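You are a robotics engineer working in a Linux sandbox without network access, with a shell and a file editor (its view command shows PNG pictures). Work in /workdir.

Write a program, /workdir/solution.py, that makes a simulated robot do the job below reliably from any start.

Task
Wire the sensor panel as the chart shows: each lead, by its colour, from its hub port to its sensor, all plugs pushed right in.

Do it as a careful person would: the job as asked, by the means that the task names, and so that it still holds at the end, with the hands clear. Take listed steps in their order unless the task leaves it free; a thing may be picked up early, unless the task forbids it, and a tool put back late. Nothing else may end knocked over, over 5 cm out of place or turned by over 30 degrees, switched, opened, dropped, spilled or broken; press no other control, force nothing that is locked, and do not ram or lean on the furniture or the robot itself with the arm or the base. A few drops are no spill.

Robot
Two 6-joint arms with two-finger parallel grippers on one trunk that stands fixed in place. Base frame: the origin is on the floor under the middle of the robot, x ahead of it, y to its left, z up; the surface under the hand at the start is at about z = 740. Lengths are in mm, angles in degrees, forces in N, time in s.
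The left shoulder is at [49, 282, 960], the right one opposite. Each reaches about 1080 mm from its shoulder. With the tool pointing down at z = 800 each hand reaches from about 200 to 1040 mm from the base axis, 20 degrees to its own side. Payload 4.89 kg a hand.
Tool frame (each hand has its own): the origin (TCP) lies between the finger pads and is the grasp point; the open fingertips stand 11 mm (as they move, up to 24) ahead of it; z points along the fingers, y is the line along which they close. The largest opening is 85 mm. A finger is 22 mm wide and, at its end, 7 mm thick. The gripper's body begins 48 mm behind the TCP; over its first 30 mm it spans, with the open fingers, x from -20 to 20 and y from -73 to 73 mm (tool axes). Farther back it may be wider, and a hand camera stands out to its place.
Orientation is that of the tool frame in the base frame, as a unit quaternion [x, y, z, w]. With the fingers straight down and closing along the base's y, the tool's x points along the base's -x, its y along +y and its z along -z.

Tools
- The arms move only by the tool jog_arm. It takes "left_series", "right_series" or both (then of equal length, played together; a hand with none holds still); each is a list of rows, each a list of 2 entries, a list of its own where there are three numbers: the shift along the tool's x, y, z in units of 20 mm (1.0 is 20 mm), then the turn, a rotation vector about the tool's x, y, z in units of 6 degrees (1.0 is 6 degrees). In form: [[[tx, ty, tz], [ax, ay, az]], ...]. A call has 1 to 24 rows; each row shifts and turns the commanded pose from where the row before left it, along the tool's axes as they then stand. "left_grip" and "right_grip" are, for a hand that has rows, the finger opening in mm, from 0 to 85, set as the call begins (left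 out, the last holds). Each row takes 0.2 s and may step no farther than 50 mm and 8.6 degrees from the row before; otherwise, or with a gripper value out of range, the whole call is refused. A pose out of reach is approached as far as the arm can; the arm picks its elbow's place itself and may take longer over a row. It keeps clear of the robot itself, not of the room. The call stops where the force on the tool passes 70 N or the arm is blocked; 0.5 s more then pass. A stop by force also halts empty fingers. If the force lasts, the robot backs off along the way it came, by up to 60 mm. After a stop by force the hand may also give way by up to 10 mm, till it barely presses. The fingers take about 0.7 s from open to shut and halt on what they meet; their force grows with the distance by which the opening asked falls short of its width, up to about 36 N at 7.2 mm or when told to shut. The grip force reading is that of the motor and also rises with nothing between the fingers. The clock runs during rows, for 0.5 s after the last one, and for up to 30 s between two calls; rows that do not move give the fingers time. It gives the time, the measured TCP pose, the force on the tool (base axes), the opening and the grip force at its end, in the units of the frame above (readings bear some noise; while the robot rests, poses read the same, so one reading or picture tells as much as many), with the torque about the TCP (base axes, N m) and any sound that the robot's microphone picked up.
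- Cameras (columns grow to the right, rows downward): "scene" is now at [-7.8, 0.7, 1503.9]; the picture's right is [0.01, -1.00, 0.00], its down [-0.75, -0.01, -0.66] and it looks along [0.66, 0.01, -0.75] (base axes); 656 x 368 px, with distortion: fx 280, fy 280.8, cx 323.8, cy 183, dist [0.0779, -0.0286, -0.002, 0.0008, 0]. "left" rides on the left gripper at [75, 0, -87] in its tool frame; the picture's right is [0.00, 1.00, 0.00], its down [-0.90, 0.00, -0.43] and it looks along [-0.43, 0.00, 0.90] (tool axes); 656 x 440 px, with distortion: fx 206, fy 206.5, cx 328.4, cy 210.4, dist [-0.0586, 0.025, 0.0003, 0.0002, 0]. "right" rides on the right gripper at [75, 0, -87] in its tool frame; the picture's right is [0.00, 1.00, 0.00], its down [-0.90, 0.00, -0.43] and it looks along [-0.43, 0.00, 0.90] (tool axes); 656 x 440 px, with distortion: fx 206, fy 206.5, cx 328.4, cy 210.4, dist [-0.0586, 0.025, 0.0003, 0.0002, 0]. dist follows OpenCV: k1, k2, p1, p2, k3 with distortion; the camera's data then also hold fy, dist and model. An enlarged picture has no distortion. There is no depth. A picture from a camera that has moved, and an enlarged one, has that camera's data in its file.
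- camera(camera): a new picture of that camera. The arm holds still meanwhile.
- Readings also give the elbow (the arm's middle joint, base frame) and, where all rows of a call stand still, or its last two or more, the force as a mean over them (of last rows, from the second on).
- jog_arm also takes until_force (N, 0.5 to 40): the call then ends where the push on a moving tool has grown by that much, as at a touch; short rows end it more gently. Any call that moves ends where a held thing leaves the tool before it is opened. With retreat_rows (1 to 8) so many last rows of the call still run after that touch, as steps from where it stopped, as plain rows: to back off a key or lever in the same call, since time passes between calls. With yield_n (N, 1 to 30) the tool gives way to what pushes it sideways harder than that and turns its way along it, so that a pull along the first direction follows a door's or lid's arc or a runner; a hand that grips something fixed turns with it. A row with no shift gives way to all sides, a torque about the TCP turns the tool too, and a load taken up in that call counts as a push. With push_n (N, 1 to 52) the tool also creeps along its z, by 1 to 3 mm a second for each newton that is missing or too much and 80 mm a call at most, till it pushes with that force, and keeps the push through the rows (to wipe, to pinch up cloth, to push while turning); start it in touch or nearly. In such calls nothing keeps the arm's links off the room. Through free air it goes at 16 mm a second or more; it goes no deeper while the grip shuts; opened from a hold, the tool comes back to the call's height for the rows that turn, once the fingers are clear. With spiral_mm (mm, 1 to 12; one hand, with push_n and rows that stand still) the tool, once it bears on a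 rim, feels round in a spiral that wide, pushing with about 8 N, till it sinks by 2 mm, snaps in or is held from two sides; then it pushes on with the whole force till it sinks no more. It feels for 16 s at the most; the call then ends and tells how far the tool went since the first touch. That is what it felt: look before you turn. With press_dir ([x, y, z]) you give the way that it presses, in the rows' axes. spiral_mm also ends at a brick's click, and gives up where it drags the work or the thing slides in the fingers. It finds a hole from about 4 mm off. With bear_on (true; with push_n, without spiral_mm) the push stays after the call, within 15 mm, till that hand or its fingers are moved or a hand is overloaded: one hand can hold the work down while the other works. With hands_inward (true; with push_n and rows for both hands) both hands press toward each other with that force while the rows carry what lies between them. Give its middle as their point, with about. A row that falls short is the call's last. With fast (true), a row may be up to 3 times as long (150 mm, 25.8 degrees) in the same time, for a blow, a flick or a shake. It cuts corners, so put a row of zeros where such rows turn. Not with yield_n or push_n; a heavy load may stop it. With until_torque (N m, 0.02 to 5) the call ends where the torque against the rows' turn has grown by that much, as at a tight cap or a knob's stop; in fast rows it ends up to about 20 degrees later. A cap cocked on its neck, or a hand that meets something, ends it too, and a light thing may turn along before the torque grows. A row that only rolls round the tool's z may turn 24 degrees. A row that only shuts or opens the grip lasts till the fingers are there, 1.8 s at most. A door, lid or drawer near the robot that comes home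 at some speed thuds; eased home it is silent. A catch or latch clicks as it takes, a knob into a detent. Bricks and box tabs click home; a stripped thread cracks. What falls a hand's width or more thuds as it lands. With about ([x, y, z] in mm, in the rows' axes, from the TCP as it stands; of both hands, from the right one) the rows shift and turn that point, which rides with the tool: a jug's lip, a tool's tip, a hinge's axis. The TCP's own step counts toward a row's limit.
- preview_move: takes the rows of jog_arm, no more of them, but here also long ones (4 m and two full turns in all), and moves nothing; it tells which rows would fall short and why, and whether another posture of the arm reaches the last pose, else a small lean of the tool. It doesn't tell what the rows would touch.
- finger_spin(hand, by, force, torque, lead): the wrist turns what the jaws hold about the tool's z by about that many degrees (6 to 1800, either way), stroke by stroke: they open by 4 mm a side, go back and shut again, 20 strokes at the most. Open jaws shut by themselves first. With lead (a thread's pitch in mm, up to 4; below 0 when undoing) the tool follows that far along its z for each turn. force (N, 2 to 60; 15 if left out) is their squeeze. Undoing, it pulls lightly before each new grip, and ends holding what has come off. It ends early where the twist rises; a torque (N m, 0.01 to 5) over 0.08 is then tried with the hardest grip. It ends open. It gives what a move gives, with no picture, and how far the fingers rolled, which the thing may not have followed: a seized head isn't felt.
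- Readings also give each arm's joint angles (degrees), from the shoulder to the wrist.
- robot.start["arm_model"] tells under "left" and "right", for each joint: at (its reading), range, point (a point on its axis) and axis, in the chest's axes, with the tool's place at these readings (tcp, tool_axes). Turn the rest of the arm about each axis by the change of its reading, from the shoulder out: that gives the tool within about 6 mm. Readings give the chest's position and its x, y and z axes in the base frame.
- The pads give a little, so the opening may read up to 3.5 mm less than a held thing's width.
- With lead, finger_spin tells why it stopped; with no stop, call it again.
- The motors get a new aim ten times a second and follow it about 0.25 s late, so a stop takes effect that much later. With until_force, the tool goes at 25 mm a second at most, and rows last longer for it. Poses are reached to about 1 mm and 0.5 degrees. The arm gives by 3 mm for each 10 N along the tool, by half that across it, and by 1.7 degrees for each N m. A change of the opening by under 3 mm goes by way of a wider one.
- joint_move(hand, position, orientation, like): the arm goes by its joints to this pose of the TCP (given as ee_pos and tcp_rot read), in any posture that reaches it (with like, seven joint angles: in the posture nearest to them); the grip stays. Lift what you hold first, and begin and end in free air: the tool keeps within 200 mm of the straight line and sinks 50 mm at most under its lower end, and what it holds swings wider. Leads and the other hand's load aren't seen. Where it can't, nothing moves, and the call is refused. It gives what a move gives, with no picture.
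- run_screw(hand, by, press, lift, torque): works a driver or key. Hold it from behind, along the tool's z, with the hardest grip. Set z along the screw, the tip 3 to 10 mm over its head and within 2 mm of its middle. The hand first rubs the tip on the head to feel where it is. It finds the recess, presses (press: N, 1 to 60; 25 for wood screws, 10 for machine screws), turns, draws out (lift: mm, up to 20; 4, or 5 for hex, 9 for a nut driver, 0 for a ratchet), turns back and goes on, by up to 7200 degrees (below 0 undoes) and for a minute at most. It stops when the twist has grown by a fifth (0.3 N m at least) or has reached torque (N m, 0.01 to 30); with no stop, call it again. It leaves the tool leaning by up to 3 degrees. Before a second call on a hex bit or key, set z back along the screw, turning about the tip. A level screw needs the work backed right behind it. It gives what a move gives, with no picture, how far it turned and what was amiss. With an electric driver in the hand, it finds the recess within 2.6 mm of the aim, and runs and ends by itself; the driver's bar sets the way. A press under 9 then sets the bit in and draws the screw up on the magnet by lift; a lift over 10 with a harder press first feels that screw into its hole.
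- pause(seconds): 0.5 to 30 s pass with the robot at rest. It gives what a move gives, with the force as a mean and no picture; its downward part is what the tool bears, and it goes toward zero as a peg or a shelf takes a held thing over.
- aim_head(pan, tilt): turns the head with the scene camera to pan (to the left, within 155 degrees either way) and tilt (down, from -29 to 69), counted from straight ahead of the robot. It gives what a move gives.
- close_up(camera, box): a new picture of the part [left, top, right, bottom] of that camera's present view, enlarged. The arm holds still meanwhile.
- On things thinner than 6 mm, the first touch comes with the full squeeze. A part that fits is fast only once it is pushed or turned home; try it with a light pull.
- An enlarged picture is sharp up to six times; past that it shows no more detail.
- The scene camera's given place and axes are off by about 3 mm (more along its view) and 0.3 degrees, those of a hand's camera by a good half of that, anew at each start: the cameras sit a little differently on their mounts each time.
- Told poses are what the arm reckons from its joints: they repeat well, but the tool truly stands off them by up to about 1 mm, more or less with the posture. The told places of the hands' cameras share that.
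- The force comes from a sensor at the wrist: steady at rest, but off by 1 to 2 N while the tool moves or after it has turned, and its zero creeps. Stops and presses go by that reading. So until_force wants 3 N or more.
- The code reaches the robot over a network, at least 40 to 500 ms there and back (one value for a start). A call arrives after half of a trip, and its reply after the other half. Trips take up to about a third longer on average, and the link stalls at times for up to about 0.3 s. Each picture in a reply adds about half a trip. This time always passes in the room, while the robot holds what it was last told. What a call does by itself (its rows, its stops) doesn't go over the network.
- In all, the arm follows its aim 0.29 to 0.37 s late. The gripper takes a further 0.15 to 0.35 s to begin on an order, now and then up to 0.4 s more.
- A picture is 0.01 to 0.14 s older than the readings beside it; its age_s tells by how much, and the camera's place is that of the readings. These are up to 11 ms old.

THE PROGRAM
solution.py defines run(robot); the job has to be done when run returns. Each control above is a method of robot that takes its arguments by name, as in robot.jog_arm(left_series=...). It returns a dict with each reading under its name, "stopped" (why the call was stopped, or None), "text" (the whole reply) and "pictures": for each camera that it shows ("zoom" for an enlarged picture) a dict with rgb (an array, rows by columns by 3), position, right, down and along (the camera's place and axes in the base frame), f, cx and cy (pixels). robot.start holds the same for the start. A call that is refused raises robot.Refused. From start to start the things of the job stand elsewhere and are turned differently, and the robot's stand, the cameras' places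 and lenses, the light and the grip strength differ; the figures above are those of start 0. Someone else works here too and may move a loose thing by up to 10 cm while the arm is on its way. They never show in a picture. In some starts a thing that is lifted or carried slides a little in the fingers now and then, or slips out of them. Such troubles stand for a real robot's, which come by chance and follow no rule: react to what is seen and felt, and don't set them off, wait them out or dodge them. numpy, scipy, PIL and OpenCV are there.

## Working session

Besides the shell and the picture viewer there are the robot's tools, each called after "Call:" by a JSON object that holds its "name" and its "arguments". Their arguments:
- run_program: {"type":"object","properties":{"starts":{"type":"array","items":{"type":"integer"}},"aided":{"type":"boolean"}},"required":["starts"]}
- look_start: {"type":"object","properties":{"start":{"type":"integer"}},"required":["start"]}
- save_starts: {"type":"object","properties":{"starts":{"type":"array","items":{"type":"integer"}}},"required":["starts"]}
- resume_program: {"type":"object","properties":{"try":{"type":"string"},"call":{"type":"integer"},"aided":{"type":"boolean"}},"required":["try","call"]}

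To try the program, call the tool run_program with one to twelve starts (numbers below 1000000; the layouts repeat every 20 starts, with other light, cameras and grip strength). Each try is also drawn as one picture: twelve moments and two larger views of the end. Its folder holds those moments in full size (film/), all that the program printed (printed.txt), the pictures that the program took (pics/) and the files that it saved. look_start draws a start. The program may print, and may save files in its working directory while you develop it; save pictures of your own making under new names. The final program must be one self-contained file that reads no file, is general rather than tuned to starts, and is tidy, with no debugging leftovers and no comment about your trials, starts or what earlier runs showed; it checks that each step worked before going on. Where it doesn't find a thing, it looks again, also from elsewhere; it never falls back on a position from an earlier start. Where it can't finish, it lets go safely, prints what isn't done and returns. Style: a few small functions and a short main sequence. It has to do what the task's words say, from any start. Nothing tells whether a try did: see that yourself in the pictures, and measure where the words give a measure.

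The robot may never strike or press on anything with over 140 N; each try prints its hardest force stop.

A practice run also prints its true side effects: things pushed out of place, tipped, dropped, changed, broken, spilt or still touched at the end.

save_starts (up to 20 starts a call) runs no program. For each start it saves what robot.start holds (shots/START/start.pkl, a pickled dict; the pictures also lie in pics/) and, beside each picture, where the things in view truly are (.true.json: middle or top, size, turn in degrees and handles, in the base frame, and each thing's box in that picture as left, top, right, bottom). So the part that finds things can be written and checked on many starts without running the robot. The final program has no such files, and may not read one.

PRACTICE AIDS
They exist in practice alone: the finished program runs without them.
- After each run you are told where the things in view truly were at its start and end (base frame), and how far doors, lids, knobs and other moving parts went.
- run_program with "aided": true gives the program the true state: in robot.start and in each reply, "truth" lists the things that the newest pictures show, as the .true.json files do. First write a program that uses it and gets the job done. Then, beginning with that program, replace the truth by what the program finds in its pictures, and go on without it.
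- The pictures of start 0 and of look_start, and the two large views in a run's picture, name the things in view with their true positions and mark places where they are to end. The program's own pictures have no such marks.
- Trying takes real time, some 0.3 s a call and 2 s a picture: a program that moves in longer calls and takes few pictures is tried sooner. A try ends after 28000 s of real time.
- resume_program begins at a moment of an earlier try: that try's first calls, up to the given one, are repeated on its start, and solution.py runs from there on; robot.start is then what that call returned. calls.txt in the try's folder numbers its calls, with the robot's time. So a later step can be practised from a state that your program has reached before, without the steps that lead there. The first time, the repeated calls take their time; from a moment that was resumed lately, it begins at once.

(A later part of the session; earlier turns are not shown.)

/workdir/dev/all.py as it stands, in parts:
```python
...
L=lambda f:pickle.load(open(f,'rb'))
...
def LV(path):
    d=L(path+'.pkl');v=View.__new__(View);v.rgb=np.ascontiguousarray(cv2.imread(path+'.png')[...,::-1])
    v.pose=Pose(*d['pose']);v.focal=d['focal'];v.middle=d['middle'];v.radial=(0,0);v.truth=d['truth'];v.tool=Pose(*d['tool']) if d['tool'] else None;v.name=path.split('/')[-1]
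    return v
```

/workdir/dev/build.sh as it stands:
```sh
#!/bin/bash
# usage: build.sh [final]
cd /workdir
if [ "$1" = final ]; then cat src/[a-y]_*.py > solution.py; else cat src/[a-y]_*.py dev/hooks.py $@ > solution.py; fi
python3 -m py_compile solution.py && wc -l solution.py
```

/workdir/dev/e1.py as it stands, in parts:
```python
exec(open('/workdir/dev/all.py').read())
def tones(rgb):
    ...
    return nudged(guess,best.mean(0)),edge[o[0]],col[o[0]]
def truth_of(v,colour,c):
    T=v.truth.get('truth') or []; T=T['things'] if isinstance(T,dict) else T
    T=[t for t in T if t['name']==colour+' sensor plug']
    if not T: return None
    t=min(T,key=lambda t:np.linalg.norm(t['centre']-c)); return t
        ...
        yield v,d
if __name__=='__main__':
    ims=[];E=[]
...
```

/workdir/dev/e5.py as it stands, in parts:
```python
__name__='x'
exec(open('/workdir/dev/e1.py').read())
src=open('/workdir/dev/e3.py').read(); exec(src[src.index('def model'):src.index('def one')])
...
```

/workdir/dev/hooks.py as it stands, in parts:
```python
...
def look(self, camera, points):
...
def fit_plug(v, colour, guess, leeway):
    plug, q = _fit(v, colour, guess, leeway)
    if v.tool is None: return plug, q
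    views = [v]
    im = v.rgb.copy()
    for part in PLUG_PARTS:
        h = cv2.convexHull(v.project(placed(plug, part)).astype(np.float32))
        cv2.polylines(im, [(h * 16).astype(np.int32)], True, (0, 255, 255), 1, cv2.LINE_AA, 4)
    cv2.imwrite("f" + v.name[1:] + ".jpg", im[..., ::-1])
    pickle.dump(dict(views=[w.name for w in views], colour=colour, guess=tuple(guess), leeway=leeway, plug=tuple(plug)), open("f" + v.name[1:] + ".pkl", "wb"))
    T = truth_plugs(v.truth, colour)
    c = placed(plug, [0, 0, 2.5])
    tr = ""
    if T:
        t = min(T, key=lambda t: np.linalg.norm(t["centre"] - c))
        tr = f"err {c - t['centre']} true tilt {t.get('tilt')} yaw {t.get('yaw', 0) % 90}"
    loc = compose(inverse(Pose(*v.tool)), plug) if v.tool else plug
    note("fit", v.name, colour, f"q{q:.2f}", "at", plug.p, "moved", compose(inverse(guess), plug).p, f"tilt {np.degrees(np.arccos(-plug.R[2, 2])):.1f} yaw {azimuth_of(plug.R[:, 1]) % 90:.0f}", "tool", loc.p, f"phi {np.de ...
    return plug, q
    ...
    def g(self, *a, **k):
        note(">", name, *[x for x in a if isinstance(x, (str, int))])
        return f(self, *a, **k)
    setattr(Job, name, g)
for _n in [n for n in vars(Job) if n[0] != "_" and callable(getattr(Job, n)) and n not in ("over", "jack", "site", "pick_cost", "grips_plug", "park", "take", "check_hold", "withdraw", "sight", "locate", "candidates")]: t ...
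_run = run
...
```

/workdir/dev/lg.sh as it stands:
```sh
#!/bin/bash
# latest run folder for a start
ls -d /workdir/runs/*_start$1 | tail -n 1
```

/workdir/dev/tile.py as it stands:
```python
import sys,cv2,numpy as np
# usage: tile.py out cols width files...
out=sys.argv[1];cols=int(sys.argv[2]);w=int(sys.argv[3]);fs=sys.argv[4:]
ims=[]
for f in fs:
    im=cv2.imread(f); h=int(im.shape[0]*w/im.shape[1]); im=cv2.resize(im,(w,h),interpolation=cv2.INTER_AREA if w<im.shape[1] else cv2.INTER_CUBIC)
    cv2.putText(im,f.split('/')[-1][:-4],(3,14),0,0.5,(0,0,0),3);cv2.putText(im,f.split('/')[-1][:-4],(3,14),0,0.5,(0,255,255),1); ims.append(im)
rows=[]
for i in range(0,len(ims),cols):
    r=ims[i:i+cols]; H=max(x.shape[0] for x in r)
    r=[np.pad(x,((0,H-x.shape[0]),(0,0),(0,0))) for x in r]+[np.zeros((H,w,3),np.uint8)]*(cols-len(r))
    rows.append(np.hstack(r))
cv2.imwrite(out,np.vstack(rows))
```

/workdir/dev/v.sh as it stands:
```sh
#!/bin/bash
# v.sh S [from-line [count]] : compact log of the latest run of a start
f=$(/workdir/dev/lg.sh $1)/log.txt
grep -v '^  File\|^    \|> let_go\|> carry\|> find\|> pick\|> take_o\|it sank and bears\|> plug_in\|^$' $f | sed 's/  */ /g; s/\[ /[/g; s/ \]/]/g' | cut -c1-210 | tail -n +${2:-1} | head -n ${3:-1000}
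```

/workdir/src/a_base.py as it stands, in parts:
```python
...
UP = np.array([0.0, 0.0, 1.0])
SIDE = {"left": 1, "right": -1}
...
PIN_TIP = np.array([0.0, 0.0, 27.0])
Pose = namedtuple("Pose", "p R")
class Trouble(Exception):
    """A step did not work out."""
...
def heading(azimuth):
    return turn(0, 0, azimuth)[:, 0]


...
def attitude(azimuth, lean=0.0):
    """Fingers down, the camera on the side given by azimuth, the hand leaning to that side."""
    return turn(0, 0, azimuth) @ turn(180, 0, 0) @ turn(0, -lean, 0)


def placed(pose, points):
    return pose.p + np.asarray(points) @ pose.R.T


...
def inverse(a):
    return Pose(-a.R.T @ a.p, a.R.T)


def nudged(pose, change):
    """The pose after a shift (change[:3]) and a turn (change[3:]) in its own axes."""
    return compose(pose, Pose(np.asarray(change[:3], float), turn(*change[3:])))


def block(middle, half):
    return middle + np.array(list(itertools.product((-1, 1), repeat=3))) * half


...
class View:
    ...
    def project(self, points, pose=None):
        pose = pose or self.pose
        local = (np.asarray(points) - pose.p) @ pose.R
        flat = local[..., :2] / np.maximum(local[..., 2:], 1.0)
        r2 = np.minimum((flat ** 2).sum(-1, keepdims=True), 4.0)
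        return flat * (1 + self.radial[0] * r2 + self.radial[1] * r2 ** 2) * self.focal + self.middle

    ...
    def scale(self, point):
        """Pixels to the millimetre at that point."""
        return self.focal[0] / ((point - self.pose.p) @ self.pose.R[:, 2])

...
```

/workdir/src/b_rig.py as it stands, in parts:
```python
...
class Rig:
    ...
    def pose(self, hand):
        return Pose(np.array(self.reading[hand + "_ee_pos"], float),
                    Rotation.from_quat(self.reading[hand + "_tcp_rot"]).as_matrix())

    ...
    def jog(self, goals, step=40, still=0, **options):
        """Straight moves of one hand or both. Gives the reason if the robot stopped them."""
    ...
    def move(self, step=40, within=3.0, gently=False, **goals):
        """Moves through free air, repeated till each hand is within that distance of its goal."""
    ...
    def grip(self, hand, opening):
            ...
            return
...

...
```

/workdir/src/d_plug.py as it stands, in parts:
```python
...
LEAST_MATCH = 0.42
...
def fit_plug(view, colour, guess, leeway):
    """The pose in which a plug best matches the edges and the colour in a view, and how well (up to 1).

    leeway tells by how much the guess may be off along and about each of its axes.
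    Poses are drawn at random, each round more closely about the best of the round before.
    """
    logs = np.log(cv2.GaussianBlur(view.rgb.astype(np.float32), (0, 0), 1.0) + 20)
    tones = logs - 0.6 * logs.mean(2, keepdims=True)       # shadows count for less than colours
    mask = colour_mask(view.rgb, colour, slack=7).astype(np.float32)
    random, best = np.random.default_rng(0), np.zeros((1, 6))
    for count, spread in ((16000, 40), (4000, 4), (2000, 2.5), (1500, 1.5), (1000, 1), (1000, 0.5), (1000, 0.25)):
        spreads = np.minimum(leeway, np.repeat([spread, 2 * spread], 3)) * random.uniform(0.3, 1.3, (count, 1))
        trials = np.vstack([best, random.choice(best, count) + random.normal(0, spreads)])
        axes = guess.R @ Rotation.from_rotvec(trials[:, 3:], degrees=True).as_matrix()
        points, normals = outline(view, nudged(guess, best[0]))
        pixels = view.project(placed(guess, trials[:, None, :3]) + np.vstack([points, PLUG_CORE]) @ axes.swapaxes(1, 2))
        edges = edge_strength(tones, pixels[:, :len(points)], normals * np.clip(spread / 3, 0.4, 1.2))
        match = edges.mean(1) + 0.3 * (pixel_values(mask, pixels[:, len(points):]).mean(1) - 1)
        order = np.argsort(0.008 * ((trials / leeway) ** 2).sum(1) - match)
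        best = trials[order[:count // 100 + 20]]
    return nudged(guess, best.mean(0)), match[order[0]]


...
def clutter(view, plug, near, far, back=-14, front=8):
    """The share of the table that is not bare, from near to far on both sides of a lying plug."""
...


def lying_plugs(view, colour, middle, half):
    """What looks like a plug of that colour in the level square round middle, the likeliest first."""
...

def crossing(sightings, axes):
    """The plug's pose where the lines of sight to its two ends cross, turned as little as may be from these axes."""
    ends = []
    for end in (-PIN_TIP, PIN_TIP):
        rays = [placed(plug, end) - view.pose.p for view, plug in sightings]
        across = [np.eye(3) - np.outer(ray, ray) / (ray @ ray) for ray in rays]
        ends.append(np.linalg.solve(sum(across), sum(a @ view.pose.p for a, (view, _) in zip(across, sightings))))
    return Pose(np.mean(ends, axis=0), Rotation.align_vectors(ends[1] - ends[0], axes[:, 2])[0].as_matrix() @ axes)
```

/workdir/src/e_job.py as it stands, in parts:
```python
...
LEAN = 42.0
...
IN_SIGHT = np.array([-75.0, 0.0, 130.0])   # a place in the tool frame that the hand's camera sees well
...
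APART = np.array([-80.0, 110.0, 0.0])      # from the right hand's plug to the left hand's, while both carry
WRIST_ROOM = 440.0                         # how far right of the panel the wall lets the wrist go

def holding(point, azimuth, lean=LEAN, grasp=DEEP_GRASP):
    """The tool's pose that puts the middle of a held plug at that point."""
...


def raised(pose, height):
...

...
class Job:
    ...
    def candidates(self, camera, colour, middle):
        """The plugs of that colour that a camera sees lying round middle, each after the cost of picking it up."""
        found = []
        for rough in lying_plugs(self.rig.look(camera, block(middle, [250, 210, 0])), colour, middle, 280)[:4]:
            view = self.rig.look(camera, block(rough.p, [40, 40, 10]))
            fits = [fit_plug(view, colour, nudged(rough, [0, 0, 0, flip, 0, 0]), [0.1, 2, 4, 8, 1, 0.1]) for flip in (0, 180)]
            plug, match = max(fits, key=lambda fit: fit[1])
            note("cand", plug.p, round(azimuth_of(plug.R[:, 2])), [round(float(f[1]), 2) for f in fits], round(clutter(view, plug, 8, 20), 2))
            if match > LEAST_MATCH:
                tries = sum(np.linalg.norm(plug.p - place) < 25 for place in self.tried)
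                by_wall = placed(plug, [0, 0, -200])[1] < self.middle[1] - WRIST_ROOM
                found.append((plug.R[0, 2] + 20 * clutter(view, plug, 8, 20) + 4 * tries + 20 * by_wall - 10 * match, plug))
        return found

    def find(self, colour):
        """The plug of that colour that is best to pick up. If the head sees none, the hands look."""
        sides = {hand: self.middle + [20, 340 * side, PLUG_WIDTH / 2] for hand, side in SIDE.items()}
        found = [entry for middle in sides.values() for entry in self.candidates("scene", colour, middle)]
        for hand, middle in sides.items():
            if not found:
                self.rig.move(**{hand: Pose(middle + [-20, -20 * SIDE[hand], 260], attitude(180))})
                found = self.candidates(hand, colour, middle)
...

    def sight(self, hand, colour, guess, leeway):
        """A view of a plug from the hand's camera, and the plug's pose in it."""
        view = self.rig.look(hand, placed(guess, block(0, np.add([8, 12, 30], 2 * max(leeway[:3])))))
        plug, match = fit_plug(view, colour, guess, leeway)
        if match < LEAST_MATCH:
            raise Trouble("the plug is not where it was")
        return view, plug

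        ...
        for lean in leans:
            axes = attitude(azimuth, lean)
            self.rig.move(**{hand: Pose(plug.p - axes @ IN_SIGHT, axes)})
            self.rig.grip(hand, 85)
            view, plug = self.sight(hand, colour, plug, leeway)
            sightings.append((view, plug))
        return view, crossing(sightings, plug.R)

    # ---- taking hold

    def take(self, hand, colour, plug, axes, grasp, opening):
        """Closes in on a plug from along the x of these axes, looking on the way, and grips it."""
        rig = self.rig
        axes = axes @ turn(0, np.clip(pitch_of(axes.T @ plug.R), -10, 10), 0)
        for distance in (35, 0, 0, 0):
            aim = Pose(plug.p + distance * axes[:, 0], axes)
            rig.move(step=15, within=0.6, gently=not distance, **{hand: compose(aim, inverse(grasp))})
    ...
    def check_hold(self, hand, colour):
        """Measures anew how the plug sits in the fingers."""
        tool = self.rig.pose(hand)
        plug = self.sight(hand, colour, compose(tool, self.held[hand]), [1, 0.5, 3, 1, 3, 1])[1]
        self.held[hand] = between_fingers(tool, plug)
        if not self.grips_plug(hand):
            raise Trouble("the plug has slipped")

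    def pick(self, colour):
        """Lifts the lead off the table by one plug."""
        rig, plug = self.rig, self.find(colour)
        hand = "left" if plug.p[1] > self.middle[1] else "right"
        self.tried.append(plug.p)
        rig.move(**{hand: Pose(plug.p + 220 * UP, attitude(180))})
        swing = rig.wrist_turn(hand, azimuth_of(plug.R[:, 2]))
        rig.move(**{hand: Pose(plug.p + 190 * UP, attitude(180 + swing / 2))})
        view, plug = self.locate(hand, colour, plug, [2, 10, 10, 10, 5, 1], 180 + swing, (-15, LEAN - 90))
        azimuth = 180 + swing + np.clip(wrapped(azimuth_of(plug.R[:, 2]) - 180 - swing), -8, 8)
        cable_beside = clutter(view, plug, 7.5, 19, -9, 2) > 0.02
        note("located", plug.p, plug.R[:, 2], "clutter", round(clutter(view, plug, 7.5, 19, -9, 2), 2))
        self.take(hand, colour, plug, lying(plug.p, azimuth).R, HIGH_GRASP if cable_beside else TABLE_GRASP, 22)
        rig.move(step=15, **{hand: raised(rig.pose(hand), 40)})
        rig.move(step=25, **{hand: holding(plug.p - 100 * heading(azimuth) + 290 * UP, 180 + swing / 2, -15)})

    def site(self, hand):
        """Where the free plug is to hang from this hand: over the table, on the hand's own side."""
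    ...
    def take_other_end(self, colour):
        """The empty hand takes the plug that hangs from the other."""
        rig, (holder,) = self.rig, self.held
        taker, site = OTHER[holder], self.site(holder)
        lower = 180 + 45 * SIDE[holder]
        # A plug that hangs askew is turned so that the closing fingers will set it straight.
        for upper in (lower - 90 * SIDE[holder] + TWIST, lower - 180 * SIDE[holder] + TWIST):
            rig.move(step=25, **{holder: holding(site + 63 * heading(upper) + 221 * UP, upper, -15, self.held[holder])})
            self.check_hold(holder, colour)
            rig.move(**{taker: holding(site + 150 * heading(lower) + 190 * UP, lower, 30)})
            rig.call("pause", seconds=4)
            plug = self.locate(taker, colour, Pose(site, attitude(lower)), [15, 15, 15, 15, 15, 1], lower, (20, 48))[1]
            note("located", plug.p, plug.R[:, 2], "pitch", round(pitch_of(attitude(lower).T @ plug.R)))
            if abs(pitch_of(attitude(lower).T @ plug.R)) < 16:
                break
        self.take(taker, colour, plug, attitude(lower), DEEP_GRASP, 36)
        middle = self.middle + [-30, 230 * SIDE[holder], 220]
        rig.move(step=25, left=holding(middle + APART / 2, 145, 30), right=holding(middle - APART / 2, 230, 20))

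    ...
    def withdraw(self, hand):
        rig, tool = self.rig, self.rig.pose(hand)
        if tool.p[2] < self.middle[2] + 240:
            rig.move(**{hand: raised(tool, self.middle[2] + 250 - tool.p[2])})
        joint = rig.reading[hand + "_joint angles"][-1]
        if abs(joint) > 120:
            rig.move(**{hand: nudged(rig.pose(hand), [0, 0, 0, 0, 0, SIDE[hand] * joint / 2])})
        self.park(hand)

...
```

View /workdir/dev/t.png

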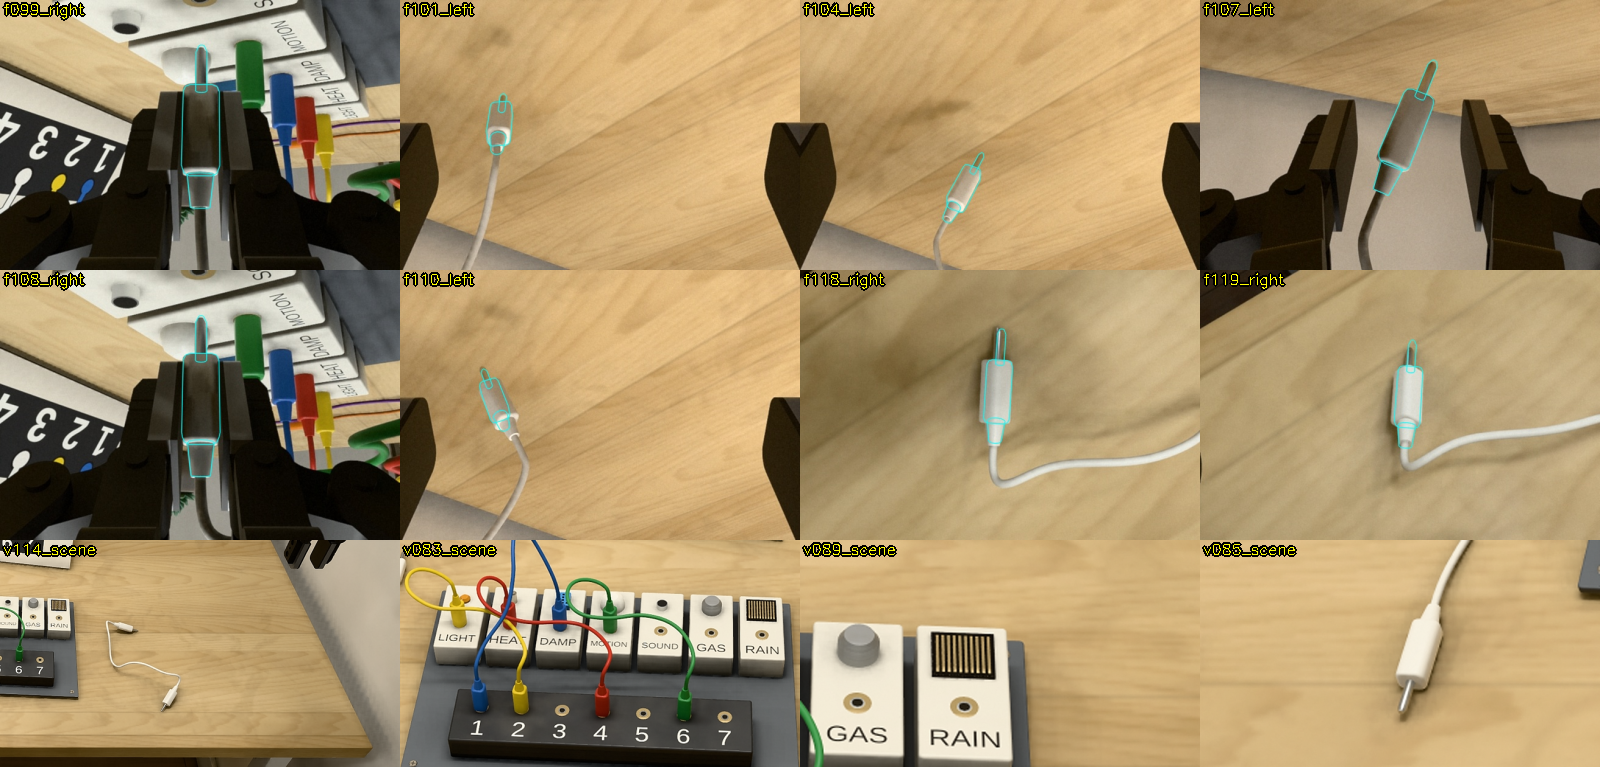

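```bash
cd /workdir && python3 - <<'EOF'
p='src/e_job.py'; s=open(p).read()
def rep(a,b):
    global s
    assert s.count(a)==1,(s.count(a),a)
    s=s.replace(a,b)
rep('''        for rough in lying_plugs(self.rig.look(camera, block(middle, [250, 210, 0])), colour, middle, 280)[:4]:
''','''        seen = lying_plugs(self.rig.look(camera, block(middle, [250, 210, 0])), colour, middle, 280)
        for rough in [plug for plug in seen if not self.on_panel(plug.p)][:4]:
''')
rep('''            if match > LEAST_MATCH:
                tries = sum(np.linalg.norm(plug.p - place) < 25 for place in self.tried)
                by_wall = placed(plug, [0, 0, -200])[1] < self.middle[1] - WRIST_ROOM
                found.append((plug.R[0, 2] + 20 * clutter(view, plug, 8, 20) + 4 * tries + 20 * by_wall - 10 * match, plug))
        return found
''','''            if match > LEAST_MATCH:
                found.append((self.pick_cost(view, plug) - 15 * match, plug))
        return found

    def on_panel(self, point):
        return (np.abs(placed(inverse(self.panel["left"]), point)[:2]) < [130, 180]).all()

    def pick_cost(self, view, plug):
        wrist = placed(plug, [0, 0, -220])
        awkward = wrist[0] > FARTHEST_WRIST or wrist[1] < self.middle[1] - WRIST_ROOM
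        tries = sum(np.linalg.norm(plug.p - place) < 25 for place in self.tried)
        return plug.R[0, 2] + 20 * clutter(view, plug, 8, 20) + 4 * tries + 20 * awkward
''')
rep('''WRIST_ROOM = 440.0 ''','''FARTHEST_WRIST = 930.0
WRIST_ROOM = 440.0 ''')
a=s.index('    def sight(self'); b=s.index('    # ---- taking hold')
s=s[:a]+'''    def sight(self, hand, colour, guess, leeway, least=LEAST_MATCH):
        """A view of a plug from the hand's camera, and the plug's pose in it."""
        view = self.rig.look(hand, placed(guess, block(0, np.add([8, 12, 30], 2.2 * np.array(leeway[:3])))))
        plug, match = fit_plug(view, colour, guess, leeway)
        if match < least:
            raise Trouble("the plug is not where it was")
        return view, plug

    def locate(self, hand, colour, plug, leeway, azimuth, leans):
        """Measures a plug's pose from two directions. Gives the second view too."""
        views, plugs = [], []
        for lean in leans:
            axes = attitude(azimuth, lean)
            self.rig.move(**{hand: Pose(plug.p - axes @ IN_SIGHT, axes)})
            self.rig.grip(hand, 85)
            view, plug = self.sight(hand, colour, plug, leeway)
            views, plugs = views + [view], plugs + [plug]
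        plug = crossing(views, plugs)
        return view, crossing(views, [fit_plug(view, colour, plug, [3, 3, 3, 3, 6, 1])[0] for view in views])

'''+s[b:]
rep('''[1, 0.5, 3, 1, 3, 1])[1]''','''[1, 0.5, 3, 1, 3, 1], least=0)[1]''')
rep('''        rig.move(**{hand: Pose(plug.p + 220 * UP, attitude(180))})
''','''        above = np.array([min(plug.p[0], 800), plug.p[1], self.middle[2] + 220])
        rig.move(**{hand: Pose(above, attitude(180))})
''')
rep('''        rig.move(**{hand: Pose(plug.p + 190 * UP, attitude(180 + swing / 2))})
''','''        rig.move(**{hand: Pose(above, attitude(180 + swing / 2))})
''')
rep('[2, 10, 10, 10, 5, 1], 180 + swing, (-15, LEAN - 90))','[2, 10, 10, 10, 8, 1], 180 + swing, (-20, LEAN - 90))')
rep('''holding(plug.p - 100 * heading(azimuth) + 290 * UP, 180 + swing / 2, -15)''','''holding(plug.p - 130 * heading(azimuth) + 290 * UP, 180 + swing / 2, -15)''')
rep('[15, 15, 15, 15, 15, 1], lower','[25, 25, 15, 18, 18, 1], lower')
rep('''        if tool.p[2] < self.middle[2] + 240:
            rig.move(**{hand: raised(tool, self.middle[2] + 250 - tool.p[2])})
''','''        if tool.p[2] < self.middle[2] + 240:
            rig.jog({hand: raised(tool, self.middle[2] + 250 - tool.p[2])})
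''')
rep('''        joint = rig.reading[hand + "_joint angles"][-1]
        if abs(joint) > 120:
            rig.move(**{hand: nudged(rig.pose(hand), [0, 0, 0, 0, 0, SIDE[hand] * joint / 2])})
''','''        joint = rig.reading[hand + "_joint angles"][-1]
        if abs(joint) > 120:
            rig.jog({hand: nudged(rig.pose(hand), [0, 0, 0, 0, 0, SIDE[hand] * joint / 2])})
''')
open(p,'w').write(s)

p='src/d_plug.py'; s=open(p).read()
s=s[:s.index('def crossing')]+'''def crossing(views, plugs):
    """A plug's pose where the lines of sight to its ends cross, given its pose in each of the views."""
    ends = []
    for end in (-PIN_TIP, PIN_TIP):
        rays = [placed(plug, end) - view.pose.p for view, plug in zip(views, plugs)]
        across = [np.eye(3) - np.outer(ray, ray) / (ray @ ray) for ray in rays]
        ends.append(np.linalg.solve(sum(across), sum(a @ view.pose.p for a, view in zip(across, views))))
    tilt = Rotation.align_vectors(ends[1] - ends[0], plugs[-1].R[:, 2])[0]
    return Pose(np.mean(ends, axis=0), tilt.as_matrix() @ plugs[-1].R)
'''
rep('''    for count, spread in ((16000, 40), (4000, 4), (2000, 2.5), (1500, 1.5), (1000, 1), (1000, 0.5), (1000, 0.25)):
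        spreads''','''    for spread in [spread for spread in (40, 12, 6, 4, 2.5, 1.5, 1, 0.5, 0.25) if spread < 2 * max(leeway)]:
        count = int(800 + 700 * spread)
        spreads''')
open(p,'w').write(s)
p='dev/hooks.py'; s=open(p).read()
rep('"candidates")]','"candidates", "on_panel")]')
rep('''    if v.tool is None: return plug, q
''','''    if v.tool is None or getattr(v, "done", 0): return plug, q
    v.done = 1
''')
open(p,'w').write(s)
EOF
cat > dev/f3.py <<'EOF'
exec(open('/workdir/dev/all.py').read())
src=open('/workdir/dev/e1.py').read(); exec(src[src.index('def truth_of'):src.index("if __name__")])
R='/workdir/runs/018_start26/'
for n in ('101_left','104_left','110_left','123_left','125_left','127_left','095_right'):
    d=L(R+'f'+n+'.pkl'); v=LV(R+'v'+n); g=Pose(*d['guess']); t=truth_of(v,'white',g.p); c=np.array(t['centre']); r=[]
    for k in range(4):
        t0=time.time(); p,m=fit_plug(v,'white',nudged(g,[k,-k,k,0,0,0]),[25,25,15,18,18,1]); t0=time.time()-t0
        r.append((round(float(np.linalg.norm(v.project(placed(p,[0,0,2.5]))-v.project(c))/v.scale(c)),1),round(float(m),2)))
    print(n,r,round(t0,1))
vs=[LV(R+'v118_right'),LV(R+'v119_right')]; g=Pose(*L(R+'f118_right.pkl')['guess']); ps=[]
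for v in vs: g,m=fit_plug(v,'white',g,[2,10,10,10,8,1]); ps.append(g); print(m)
p=crossing(vs,ps); print(p.p,p.R[:,2])
for i in range(3):
    f=[fit_plug(v,'white',p,[3,3,3,3,6,1]) for v in vs]; p=crossing(vs,[x[0] for x in f]); print(p.p,p.R[:,2],[x[1] for x in f])
print(truth_of(v,'white',p.p))
EOF
python3 dev/f3.py
```

```text
101_left [(1.8, 0.57), (1.8, 0.57), (1.7, 0.57), (1.7, 0.57)] 0.9
104_left [(1.5, 0.59), (1.5, 0.59), (1.5, 0.59), (1.5, 0.59)] 1.0
110_left [(1.3, 0.62), (1.3, 0.59), (1.3, 0.62), (1.3, 0.61)] 0.8
123_left [(0.6, 0.49), (0.8, 0.48), (0.6, 0.49), (0.4, 0.49)] 0.8
125_left [(0.6, 0.48), (1.0, 0.49), (0.6, 0.49), (0.9, 0.49)] 1.2
127_left [(0.4, 0.49), (0.5, 0.49), (0.3, 0.49), (0.4, 0.51)] 1.0
095_right [(1.3, 0.64), (1.2, 0.64), (1.2, 0.64), (1.3, 0.64)] 0.8
0.5484231
0.5388217
[ 528.94 -276.34  749.64] [-0.78  0.58 -0.25]
[ 528.71 -276.35  749.84] [-0.75  0.57 -0.34] [np.float32(0.57675606), np.float32(0.5510264)]
[ 528.59 -276.3   750.31] [-0.74  0.55 -0.39] [np.float32(0.58024734), np.float32(0.5615879)]
[ 528.68 -276.4   750.51] [-0.74  0.55 -0.38] [np.float32(0.5882335), np.float32(0.55638444)]
{'name': 'white sensor plug', 'centre': [528.0, -275.0, 750.0], 'size': [11.0, 11.0, 49.0], 'yaw': -145.0, 'tilt': 69, 'foot_top_z': [734.0, 766.0]}
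```

```bash
cd /workdir && dev/build.sh
```

```text
832 solution.py
```

Call:
{"name": "run_program", "arguments": {"starts": [1,2,3,8], "aided": true}}

```text
start 1: the program ran to its end; ended at 550 s after 364 calls; force stops 0; side effects: none; picture: runs/019_start1/film.png
truly, at the start (base frame, mm): blue sensor lead middle [738.0, 273.0, 742.0]; blue sensor plug middle [599.0, 266.0, 745.0], turned 93.0 degrees; blue sensor plug middle [878.0, 280.0, 745.0], turned -87.0 degrees; yellow sensor lead middle [832.0, -201.0, 743.0]; yellow sensor plug middle [692.0, -195.0, 746.0], turned 88.0 degrees; yellow sensor plug middle [971.0, -207.0, 745.0], turned -92.0 degrees; white sensor lead middle [751.0, 243.0, 742.0]; white sensor plug middle [611.0, 238.0, 745.0], turned 92.0 degrees; white sensor plug middle [890.0, 248.0, 745.0], turned -88.0 degrees; red sensor lead middle [757.0, -310.0, 742.0]; red sensor plug middle [619.0, -286.0, 745.0], turned 80.0 degrees; red sensor plug middle [894.0, -333.0, 745.0], turned -100.0 degrees; purple sensor lead middle [827.0, 365.0, 742.0]; purple sensor plug middle [694.0, 325.0, 745.0], turned 107.0 degrees; purple sensor plug middle [961.0, 405.0, 745.0], turned -73.0 degrees; green sensor lead middle [727.0, -198.0, 743.0]
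truly, at the end (base frame, mm): blue sensor lead middle [762.0, 108.0, 854.0]; blue sensor plug middle [703.0, 141.0, 782.0], turned 80.0 degrees; blue sensor plug middle [794.0, 76.0, 782.0], turned -121.0 degrees; yellow sensor lead middle [755.0, 151.0, 829.0]; yellow sensor plug middle [700.0, 107.0, 782.0], turned 14.0 degrees; yellow sensor plug middle [802.0, 166.0, 782.0], turned 151.0 degrees; white sensor lead middle [751.0, 243.0, 742.0]; white sensor plug middle [611.0, 238.0, 745.0], turned 92.0 degrees; white sensor plug middle [890.0, 248.0, 745.0], turned -88.0 degrees; red sensor lead middle [750.0, 91.0, 827.0]; red sensor plug middle [798.0, 121.0, 782.0], turned 151.0 degrees; red sensor plug middle [694.0, 40.0, 782.0], turned -13.0 degrees; purple sensor lead middle [827.0, 365.0, 742.0]; purple sensor plug middle [694.0, 325.0, 745.0], turned 107.0 degrees; purple sensor plug middle [961.0, 405.0, 745.0], turned -73.0 degrees; green sensor lead middle [822.0, -135.0, 762.0]
green lead: a hand cannot get where it is to go
green lead: a hand cannot get where it is to go
green lead: a hand cannot get where it is to go
green lead: a hand cannot get where it is to go
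green lead: a hand cannot get where it is to go
green lead: a hand cannot get where it is to go
green lead: a hand cannot get where it is to go
green lead: a hand cannot get where it is to go
EXC <run_path>.Trouble: the green lead is not wired

start 2: the program ran to its end; ended at 743 s after 483 calls; force stops 0; side effects: none; picture: runs/019_start2/film.png
truly, at the start (base frame, mm): blue sensor lead middle [718.0, 268.0, 742.0]; blue sensor plug middle [579.0, 273.0, 745.0], turned 88.0 degrees; blue sensor plug middle [858.0, 264.0, 745.0], turned -92.0 degrees; yellow sensor lead middle [709.0, -167.0, 742.0]; yellow sensor plug middle [569.0, -174.0, 745.0], turned 93.0 degrees; yellow sensor plug middle [848.0, -161.0, 745.0], turned -87.0 degrees; white sensor lead middle [717.0, 236.0, 742.0]; white sensor plug middle [577.0, 239.0, 745.0], turned 89.0 degrees; white sensor plug middle [856.0, 234.0, 745.0], turned -91.0 degrees; red sensor lead middle [764.0, -282.0, 742.0]; red sensor plug middle [627.0, -254.0, 745.0], turned 78.0 degrees; red sensor plug middle [901.0, -310.0, 745.0], turned -102.0 degrees; purple sensor lead middle [688.0, 330.0, 742.0]; purple sensor plug middle [549.0, 335.0, 745.0], turned 88.0 degrees; purple sensor plug middle [827.0, 324.0, 745.0], turned -92.0 degrees; green sensor lead middle [702.0, -240.0, 742.0]
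truly, at the end (base frame, mm): blue sensor lead middle [699.0, 118.0, 854.0]; blue sensor plug middle [637.0, 147.0, 782.0], turned 79.0 degrees; blue sensor plug middle [733.0, 90.0, 782.0], turned -121.0 degrees; yellow sensor lead middle [692.0, 162.0, 828.0]; yellow sensor plug middle [733.0, 180.0, 782.0], turned 150.0 degrees; yellow sensor plug middle [637.0, 113.0, 782.0], turned -10.0 degrees; white sensor lead middle [699.0, 39.0, 852.0]; white sensor plug middle [637.0, 79.0, 782.0], turned 79.0 degrees; white sensor plug middle [733.0, 0.0, 782.0], turned -121.0 degrees; red sensor lead middle [688.0, 98.0, 827.0]; red sensor plug middle [733.0, 135.0, 782.0], turned 150.0 degrees; red sensor plug middle [637.0, 45.0, 782.0], turned -9.0 degrees; purple sensor lead middle [695.0, -41.0, 851.0]; purple sensor plug middle [637.0, 11.0, 782.0], turned 80.0 degrees; purple sensor plug middle [733.0, -90.0, 782.0], turned -119.0 degrees; green sensor lead middle [691.0, 27.0, 828.0]
done

start 3: the program ran to its end; ended at 389 s after 213 calls; force stops 0; side effects: sw yellow lead a is still touched; picture: runs/019_start3/film.png
truly, at the start (base frame, mm): blue sensor lead middle [734.0, 292.0, 746.0]; blue sensor plug middle [599.0, 257.0, 745.0], turned 105.0 degrees; blue sensor plug middle [869.0, 327.0, 745.0], turned -75.0 degrees; yellow sensor lead middle [652.0, -123.0, 742.0]; yellow sensor plug middle [518.0, -83.0, 745.0], turned 73.0 degrees; yellow sensor plug middle [785.0, -163.0, 745.0], turned -107.0 degrees; white sensor lead middle [659.0, 248.0, 742.0]; white sensor plug middle [519.0, 248.0, 745.0], turned 90.0 degrees; white sensor plug middle [798.0, 248.0, 745.0], turned -90.0 degrees; red sensor lead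 middle [741.0, -290.0, 742.0]; red sensor plug middle [603.0, -270.0, 745.0], turned 82.0 degrees; red sensor plug middle [879.0, -309.0, 745.0], turned -98.0 degrees; purple sensor lead middle [629.0, 304.0, 742.0]; purple sensor plug middle [489.0, 303.0, 745.0], turned 90.0 degrees; purple sensor plug middle [768.0, 305.0, 745.0], turned -90.0 degrees; green sensor lead middle [630.0, -221.0, 742.0]
truly, at the end (base frame, mm): blue sensor lead middle [734.0, 291.0, 746.0]; blue sensor plug middle [599.0, 257.0, 745.0], turned 104.0 degrees; blue sensor plug middle [869.0, 327.0, 745.0], turned -75.0 degrees; yellow sensor lead middle [730.0, 187.0, 1024.0]; yellow sensor plug middle [728.0, 151.0, 1095.0], turned 139.0 degrees; yellow sensor plug middle [728.0, 194.0, 899.0], turned 53.0 degrees; white sensor lead middle [659.0, 248.0, 742.0]; white sensor plug middle [519.0, 248.0, 745.0], turned 90.0 degrees; white sensor plug middle [798.0, 248.0, 745.0], turned -90.0 degrees; red sensor lead middle [741.0, -290.0, 742.0]; red sensor plug middle [603.0, -270.0, 745.0], turned 82.0 degrees; red sensor plug middle [879.0, -309.0, 745.0], turned -98.0 degrees; purple sensor lead middle [629.0, 304.0, 742.0]; purple sensor plug middle [489.0, 303.0, 745.0], turned 90.0 degrees; purple sensor plug middle [768.0, 305.0, 745.0], turned -90.0 degrees; green sensor lead middle [630.0, -221.0, 742.0]
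yellow lead: stopped in row 11 (right hand): the held thing left the tool; the commanded pose is now the measured one
yellow lead: stopped in row 17 (right hand): the held thing left the tool; the commanded pose is now the measured one
yellow lead: the plug does not go in
yellow lead: a hand cannot get where it is to go
yellow lead: a hand cannot get where it is to go
yellow lead: a hand cannot get where it is to go
yellow lead: a hand cannot get where it is to go
yellow lead: a hand cannot get where it is to go
EXC <run_path>.Trouble: the yellow lead is not wired

start 8: the program ran to its end; ended at 894 s after 475 calls; force stops 0; side effects: none; picture: runs/019_start8/film.png
truly, at the start (base frame, mm): blue sensor lead middle [722.0, 134.0, 742.0]; blue sensor plug middle [583.0, 127.0, 745.0], turned 93.0 degrees; blue sensor plug middle [862.0, 142.0, 745.0], turned -87.0 degrees; yellow sensor lead middle [699.0, -331.0, 742.0]; yellow sensor plug middle [560.0, -320.0, 745.0], turned 85.0 degrees; yellow sensor plug middle [838.0, -342.0, 745.0], turned -95.0 degrees; white sensor lead middle [707.0, 85.0, 742.0]; white sensor plug middle [568.0, 85.0, 745.0], turned 90.0 degrees; white sensor plug middle [847.0, 85.0, 745.0], turned -90.0 degrees; red sensor lead middle [768.0, -406.0, 742.0]; red sensor plug middle [629.0, -402.0, 745.0], turned 91.0 degrees; red sensor plug middle [908.0, -399.0, 745.0], turned -89.0 degrees; purple sensor lead middle [719.0, 181.0, 742.0]; purple sensor plug middle [580.0, 180.0, 745.0], turned 90.0 degrees; purple sensor plug middle [859.0, 182.0, 745.0], turned -90.0 degrees; green sensor lead middle [697.0, -385.0, 742.0]
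truly, at the end (base frame, mm): blue sensor lead middle [706.0, -47.0, 854.0]; blue sensor plug middle [643.0, -21.0, 782.0], turned 80.0 degrees; blue sensor plug middle [742.0, -72.0, 782.0], turned -120.0 degrees; yellow sensor lead middle [698.0, -6.0, 827.0]; yellow sensor plug middle [737.0, 18.0, 782.0], turned 151.0 degrees; yellow sensor plug middle [645.0, -55.0, 782.0], turned -10.0 degrees; white sensor lead middle [712.0, -125.0, 851.0]; white sensor plug middle [647.0, -89.0, 781.0], turned 80.0 degrees; white sensor plug middle [748.0, -162.0, 782.0], turned -120.0 degrees; red sensor lead middle [699.0, -76.0, 827.0]; red sensor plug middle [649.0, -123.0, 782.0], turned -15.0 degrees; red sensor plug middle [740.0, -27.0, 782.0], turned 151.0 degrees; purple sensor lead middle [714.0, -207.0, 850.0]; purple sensor plug middle [652.0, -157.0, 782.0], turned 81.0 degrees; purple sensor plug middle [754.0, -252.0, 782.0], turned -122.0 degrees; green sensor lead middle [705.0, -150.0, 828.0]
done
```

```bash
cd /workdir; dev/v.sh 1 | sed -n '/wire green/,$p' | head -24; echo; dev/v.sh 3 | sed -n '6,75p' | grep -v 'out of reach' | cut -c1-230; python3 dev/tile.py dev/t.png 3 540 $(ls runs/019_start2/v*scene.png | tail -1) $(ls runs/019_start8/v*scene.png | tail -1) $(ls runs/019_start1/v*scene.png | sed -n '29p')
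```

```text
[342s c219 p66] > wire green
[342s c222 p69] cand [700.1 -158.5 746.9] 199 [0.68, 0.58] 0.08
[342s c223 p70] cand [895.1 -215.2 746.9] 275 [0.65, 0.64] 0.23
[352s c228 p71] fit v071_right green q0.77 at [699. -153. 747.6] moved [0.6 5.6 -0.7] tilt 85.7 yaw 26 tool [-75.8 6.2 128.8] phi 65.8 
[355s c229 p71] right hand out of reach, approached as far as the arm can: row 4 (row 4: the arm is stretched; short by 17.0 mm and 7.0 degrees)
[356s c230 p71] right hand out of reach, approached as far as the arm can: row 1 (row 1: joint 3 at its end (1 is at the shoulder); short by 17.0 mm and 7.0 degrees)
[356s c231 p71] right hand out of reach, approached as far as the arm can: row 1 (row 1: joint 3 at its end (1 is at the shoulder); short by 17.0 mm and 6.0 degrees)
[356s c231 p71] TROUBLE a hand cannot get where it is to go
[356s c231 p71] > recover green
[364s c236 p71] right hand out of reach, approached as far as the arm can: row 1 (row 1: joint 3 at its end (1 is at the shoulder); short by 13.0 mm and 0.0 degrees)
[365s c237 p71] right hand out of reach, approached as far as the arm can: row 1 (row 1: joint 3 at its end (1 is at the shoulder); short by 22.0 mm and 0.0 degrees)
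[368s c241 p74] cand [700.1 -158.4 746.9] 199 [0.68, 0.58] 0.08
[368s c242 p75] cand [895.1 -215.1 746.9] 275 [0.65, 0.64] 0.23
[378s c247 p76] fit v076_right green q0.77 at [699.4 -153. 746.6] moved [-0.4 5.4 -1.1] tilt 84.0 yaw 26 tool [-75.5 5.4 130.9] phi 64.2 
[380s c248 p76] right hand out of reach, approached as far as the arm can: row 4 (row 4: the arm is stretched; short by 17.0 mm and 7.0 degrees)
[381s c249 p76] right hand out of reach, approached as far as the arm can: row 1 (row 1: joint 3 at its end (1 is at the shoulder); short by 17.0 mm and 6.0 degrees)
[382s c250 p76] right hand out of reach, approached as far as the arm can: row 1 (row 1: joint 3 at its end (1 is at the shoulder); short by 18.0 mm and 7.0 degrees)
[382s c250 p76] TROUBLE a hand cannot get where it is to go
[382s c250 p76] > recover green
[390s c255 p76] right hand out of reach, approached as far as the arm can: row 1 (row 1: joint 3 at its end (1 is at the shoulder); short by 11.0 mm and 0.0 degrees)
[391s c256 p76] right hand out of reach, approached as far as the arm can: row 1 (row 1: joint 3 at its end (1 is at the shoulder); short by 23.0 mm and 0.0 degrees)
[394s c260 p79] cand [700.3 -158.4 746.9] 199 [0.68, 0.6] 0.08
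[394s c261 p80] cand [895.1 -215.2 746.9] 275 [0.65, 0.64] 0.23
[406s c266 p81] fit v081_right green q0.74 at [896. -207.6 747.2] moved [0.2 -1.5 -7.5] tilt 85.9 yaw 12 tool [-81.7 -1.8 127.4] phi 66.1 

[49s c37 p17] fit v017_right yellow q0.76 at [520. -84.2 744.5] moved [-0.2 0. 0.5] tilt 90.4 yaw 73 tool [-75. -1. 129.4] phi 42.1 err [-0.4 -0.4 -0.5] true tilt 90 yaw 73.0
[49s c37 p17] located [520.3 -84.2 745.5] [-1. 0.3 0.] clutter 0.0
[56s c42 p18] fit v018_right yellow q0.77 at [520. -84.3 745.5] moved [0. -0.1 0.2] tilt 90.9 yaw 73 tool [-31.1 -0.3 48.1] phi 41.9 err [-0.3 -0.5 0.6] true tilt 90 yaw 73.0
[60s c46 p19] fit v019_right yellow q0.76 at [519.9 -84.4 745.4] moved [-0.1 -0.2 0.1] tilt 90.9 yaw 73 tool [-5.7 -0.2 24.3] phi 42.2 err [-0.5 -0.7 0.5] true tilt 90 yaw 73.0
[62s c47 p19] width 10.8 33.2
[66s c49 p19] heard: thud | stopped in row 11 (right hand): the held thing left the tool
[66s c49 p19] TROUBLE stopped in row 11 (right hand): the held thing left the tool; the commanded pose is now the measured one
[66s c49 p19] > recover yellow
[78s c59 p22] cand [552.2 -20.4 745.2] 89 [0.65, 0.74] 0.12
[78s c60 p23] cand [682.1 -143.2 745.1] 346 [0.67, 0.59] 0.43
[91s c65 p24] fit v024_right yellow q0.76 at [554.5 -22.7 745.3] moved [0.2 2.3 -2.3] tilt 87.4 yaw 83 tool [-76.5 1.8 130.] phi 67.6 err [-0.2 -0.2 -1.8] true tilt 82 yaw 84.0
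[93s c67 p25] fit v025_right yellow q0.73 at [554.6 -21.9 745.9] moved [0.6 0. 0.8] tilt 85.5 yaw 84 tool [-73. 0.8 130.] phi 37.5 err [-0.1 0.6 -1.3] true tilt 82 yaw 84.0
[93s c67 p25] located [554.6 -22.2 746.8] [0.1 1. -0.1] clutter 0.0
[100s c72 p26] fit v026_right yellow q0.77 at [554.3 -21.9 746.7] moved [-0.1 -0.3 0.2] tilt 85.6 yaw 85 tool [-31.3 -0.6 47.1] phi 41.9 err [-0.5 0.6 -0.5] true tilt 82 yaw 84.0
[104s c76 p27] fit v027_right yellow q0.75 at [554.4 -22.2 746.7] moved [-0. 0.1 -0.3] tilt 85.5 yaw 85 tool [-6.1 -0.4 22.8] phi 42.0 err [-0.4 0.2 -0.5] true tilt 82 yaw 84.0
[106s c77 p27] width 10.8 32.9
[114s c81 p28] fit v028_right yellow q0.64 at [629. -313.6 1024.] moved [-0. -0.3 1.5] tilt 56.5 yaw 54 tool [-5.1 -0.3 24.] phi 41.4 err [0.8 -0.3 -2.3] true tilt 104 yaw 38.0
[126s c86 p29] fit v029_left yellow q0.66 at [650.5 -270.5 773.] moved [3.5 -17.4 30.7] tilt 8.2 yaw 45 tool [-61.4 -17. 158.] phi 25.7 err [-3.5 5.8 5.5] true tilt 10 yaw 36.0
[129s c88 p30] fit v030_left yellow q0.71 at [653.8 -274.2 766.9] moved [-5.6 -0.9 5.5] tilt 11.4 yaw 45 tool [-73.5 -1.1 138.1] phi 58.5 err [-0.4 2.2 -0.6] true tilt 10 yaw 36.0
[129s c88 p30] located [655.4 -276.2 766.4] [-0. 0.2 -1.] pitch 8
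[135s c92 p31] fit v031_left yellow q0.77 at [655.4 -276.2 766.5] moved [0. -0. -0.] tilt 9.6 yaw 45 tool [-25.4 0.1 43.3] phi 42.3 err [1.3 0.2 -1.] true tilt 10 yaw 36.0
[140s c96 p32] fit v032_left yellow q0.77 at [655.3 -276.3 766.5] moved [0. -0.1 -0.] tilt 9.5 yaw 45 tool [0.8 0.1 19.1] phi 42.5 err [1.2 0.2 -1.] true tilt 10 yaw 36.0
[142s c97 p32] width 11.2 32.8
[149s c99 p32] stopped in row 17 (right hand): the held thing left the tool
[149s c99 p32] TROUBLE stopped in row 17 (right hand): the held thing left the tool; the commanded pose is now the measured one
[149s c99 p32] > recover yellow
[158s c103 p32] > lift_clear left
[164s c108 p33] fit v033_left yellow q0.71 at [613.6 375.1 1025.] moved [0.1 0.3 -0.1] tilt 57.8 yaw 55 tool [0.9 0.3 18.9] phi 42.8 err [-0.2 0.3 0.6] true tilt 59 yaw 54.0
[176s c113 p34] fit v034_right yellow q0.73 at [651.3 362.1 802.9] moved [-6.2 26. 0.7] tilt 17.5 yaw 45 tool [-81.9 26.9 132.7] phi 37.3 err [-0.3 -0.4 -1.5] true tilt 23 yaw 63.0
[179s c115 p35] fit v035_right yellow q0.77 at [653.8 365.2 802.4] moved [-4. 0.4 -0.7] tilt 17.6 yaw 45 tool [-76.2 -0.2 133.4] phi 65.8 err [2.3 2.6 -2.] true tilt 23 yaw 63.0
[179s c115 p35] located [651.3 362.4 802.7] [-0.2 -0.2 -0.9] pitch 20
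[184s c117 p36] fit v036_left yellow q0.72 at [701.8 392. 1024.1] moved [-0.1 0.3 0.9] tilt 57.5 yaw 56 tool [1.4 0.3 19.6] phi 42.5 err [0. 0.7 -0.2] true tilt 59 yaw 55.0
[193s c121 p37] fit v037_right yellow q0.72 at [684.9 351.1 805.7] moved [-22.1 -5.6 -2.1] tilt 22.9 yaw 46 tool [-96.5 -5.4 135.6] phi 18.0 err [-3.8 -3.2 1.4] true tilt 23 yaw 63.0
[196s c123 p38] fit v038_right yellow q0.74 at [689.3 355.2 802.4] moved [-5.9 -1.5 3.1] tilt 23.1 yaw 46 tool [-77. 0.7 137.3] phi 47.5 err [0.6 0.9 -1.9] true tilt 23 yaw 63.0
[196s c123 p38] located [688.5 354.5 802.6] [-0.3 0.3 -0.9] pitch 1
[204s c128 p39] fit v039_right yellow q0.78 at [688.6 354.2 802.6] moved [0.1 -0.2 -0.2] tilt 23.3 yaw 46 tool [-25.6 -0.3 43.3] phi 42.3 err [-0.2 -0.1 -1.6] true tilt 23 yaw 63.0
[207s c131 p40] fit v040_right yellow q0.78 at [688.5 354.2 802.7] moved [0.1 0. -0.] tilt 23.4 yaw 46 tool [0.2 -0.2 18.4] phi 42.3 err [-0.2 -0.1 -1.6] true tilt 23 yaw 63.0
[209s c132 p40] width 11.6 32.5
[219s c138 p41] fit v041_right yellow q0.64 at [752.6 171.4 812.6] moved [-0.4 0.3 2.6] tilt 2.5 yaw 60 tool [1.7 0.3 20.6] phi 40.5 err [-0.3 -1.5 -0.9] true tilt 5 yaw 69.0
[219s c139 p42] jack [0.6 -4. 0.] 0.63
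[238s c143 p42] tip [-0.1 -6.1 -14.5] [0.6 1.5 1.] heard: snap
[249s c150 p43] fit v043_left yellow q0.71 at [652.2 110.7 816.] moved [0.2 -0.1 -0.2] tilt 1.6 yaw 80 tool [1.5 -0.1 19.3] phi 44.1 err [-0.8 0.7 -0.5] true tilt 2 yaw 79.0
[249s c151 p44] jack [4. -4. 0.] 0.03
[270s c155 p44] the left tool went since the first touch: [4.6, -2.5, 0.0]
[270s c155 p44] tip [5.1 -1.5 -0.9] [0.5 2.9 6.7] 
[272s c158 p45] fit v045_left yellow q0.70 at [652. 109.9 816.3] moved [-0. 0. 0.] tilt 1.0 yaw 80 tool [1.5 0. 19.3] phi 43.4 err [0. -0.1 -1.2] true tilt 0 yaw 79.0
[272s c159 p46] jack [4. -4. 0.] 0.06
[292s c161 p46] the left tool went since the first touch: [4.9, -2.7, 0.0]
[292s c161 p46] tip [4.7 -2.5 -1.1] [-0.1 3.1 8.2] 
[294s c164 p47] fit v047_left yellow q0.70 at [652.1 109.9 816.7] moved [-0.1 0. -0.5] tilt 0.5 yaw 80 tool [1.1 0. 19.] phi 42.9 err [-0.9 -0.1 -0.8] true tilt 1 yaw 79.0
[294s c165 p48] jack [4. -4. 0.] 0.06
[313s c167 p48] the left tool went since the first touch: [4.7, -2.4, 0.0]
[313s c167 p48] tip [4.9 -2.1 -0.6] [0.7 2.9 6.8] 
[313s c167 p48] TROUBLE the plug does not go in
[313s c167 p48] > recover yellow
[326s c174 p48] > unplug 7
[340s c181 p48] heard: pop
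[340s c181 p48] > lift_clear right
[346s c185 p48] TROUBLE a hand cannot get where it is to go
[346s c185 p48] > recover yellow
[351s c188 p48] > lift_clear right
[356s c192 p48] TROUBLE a hand cannot get where it is to go
[356s c192 p48] > recover yellow
[362s c195 p48] > lift_clear right
```

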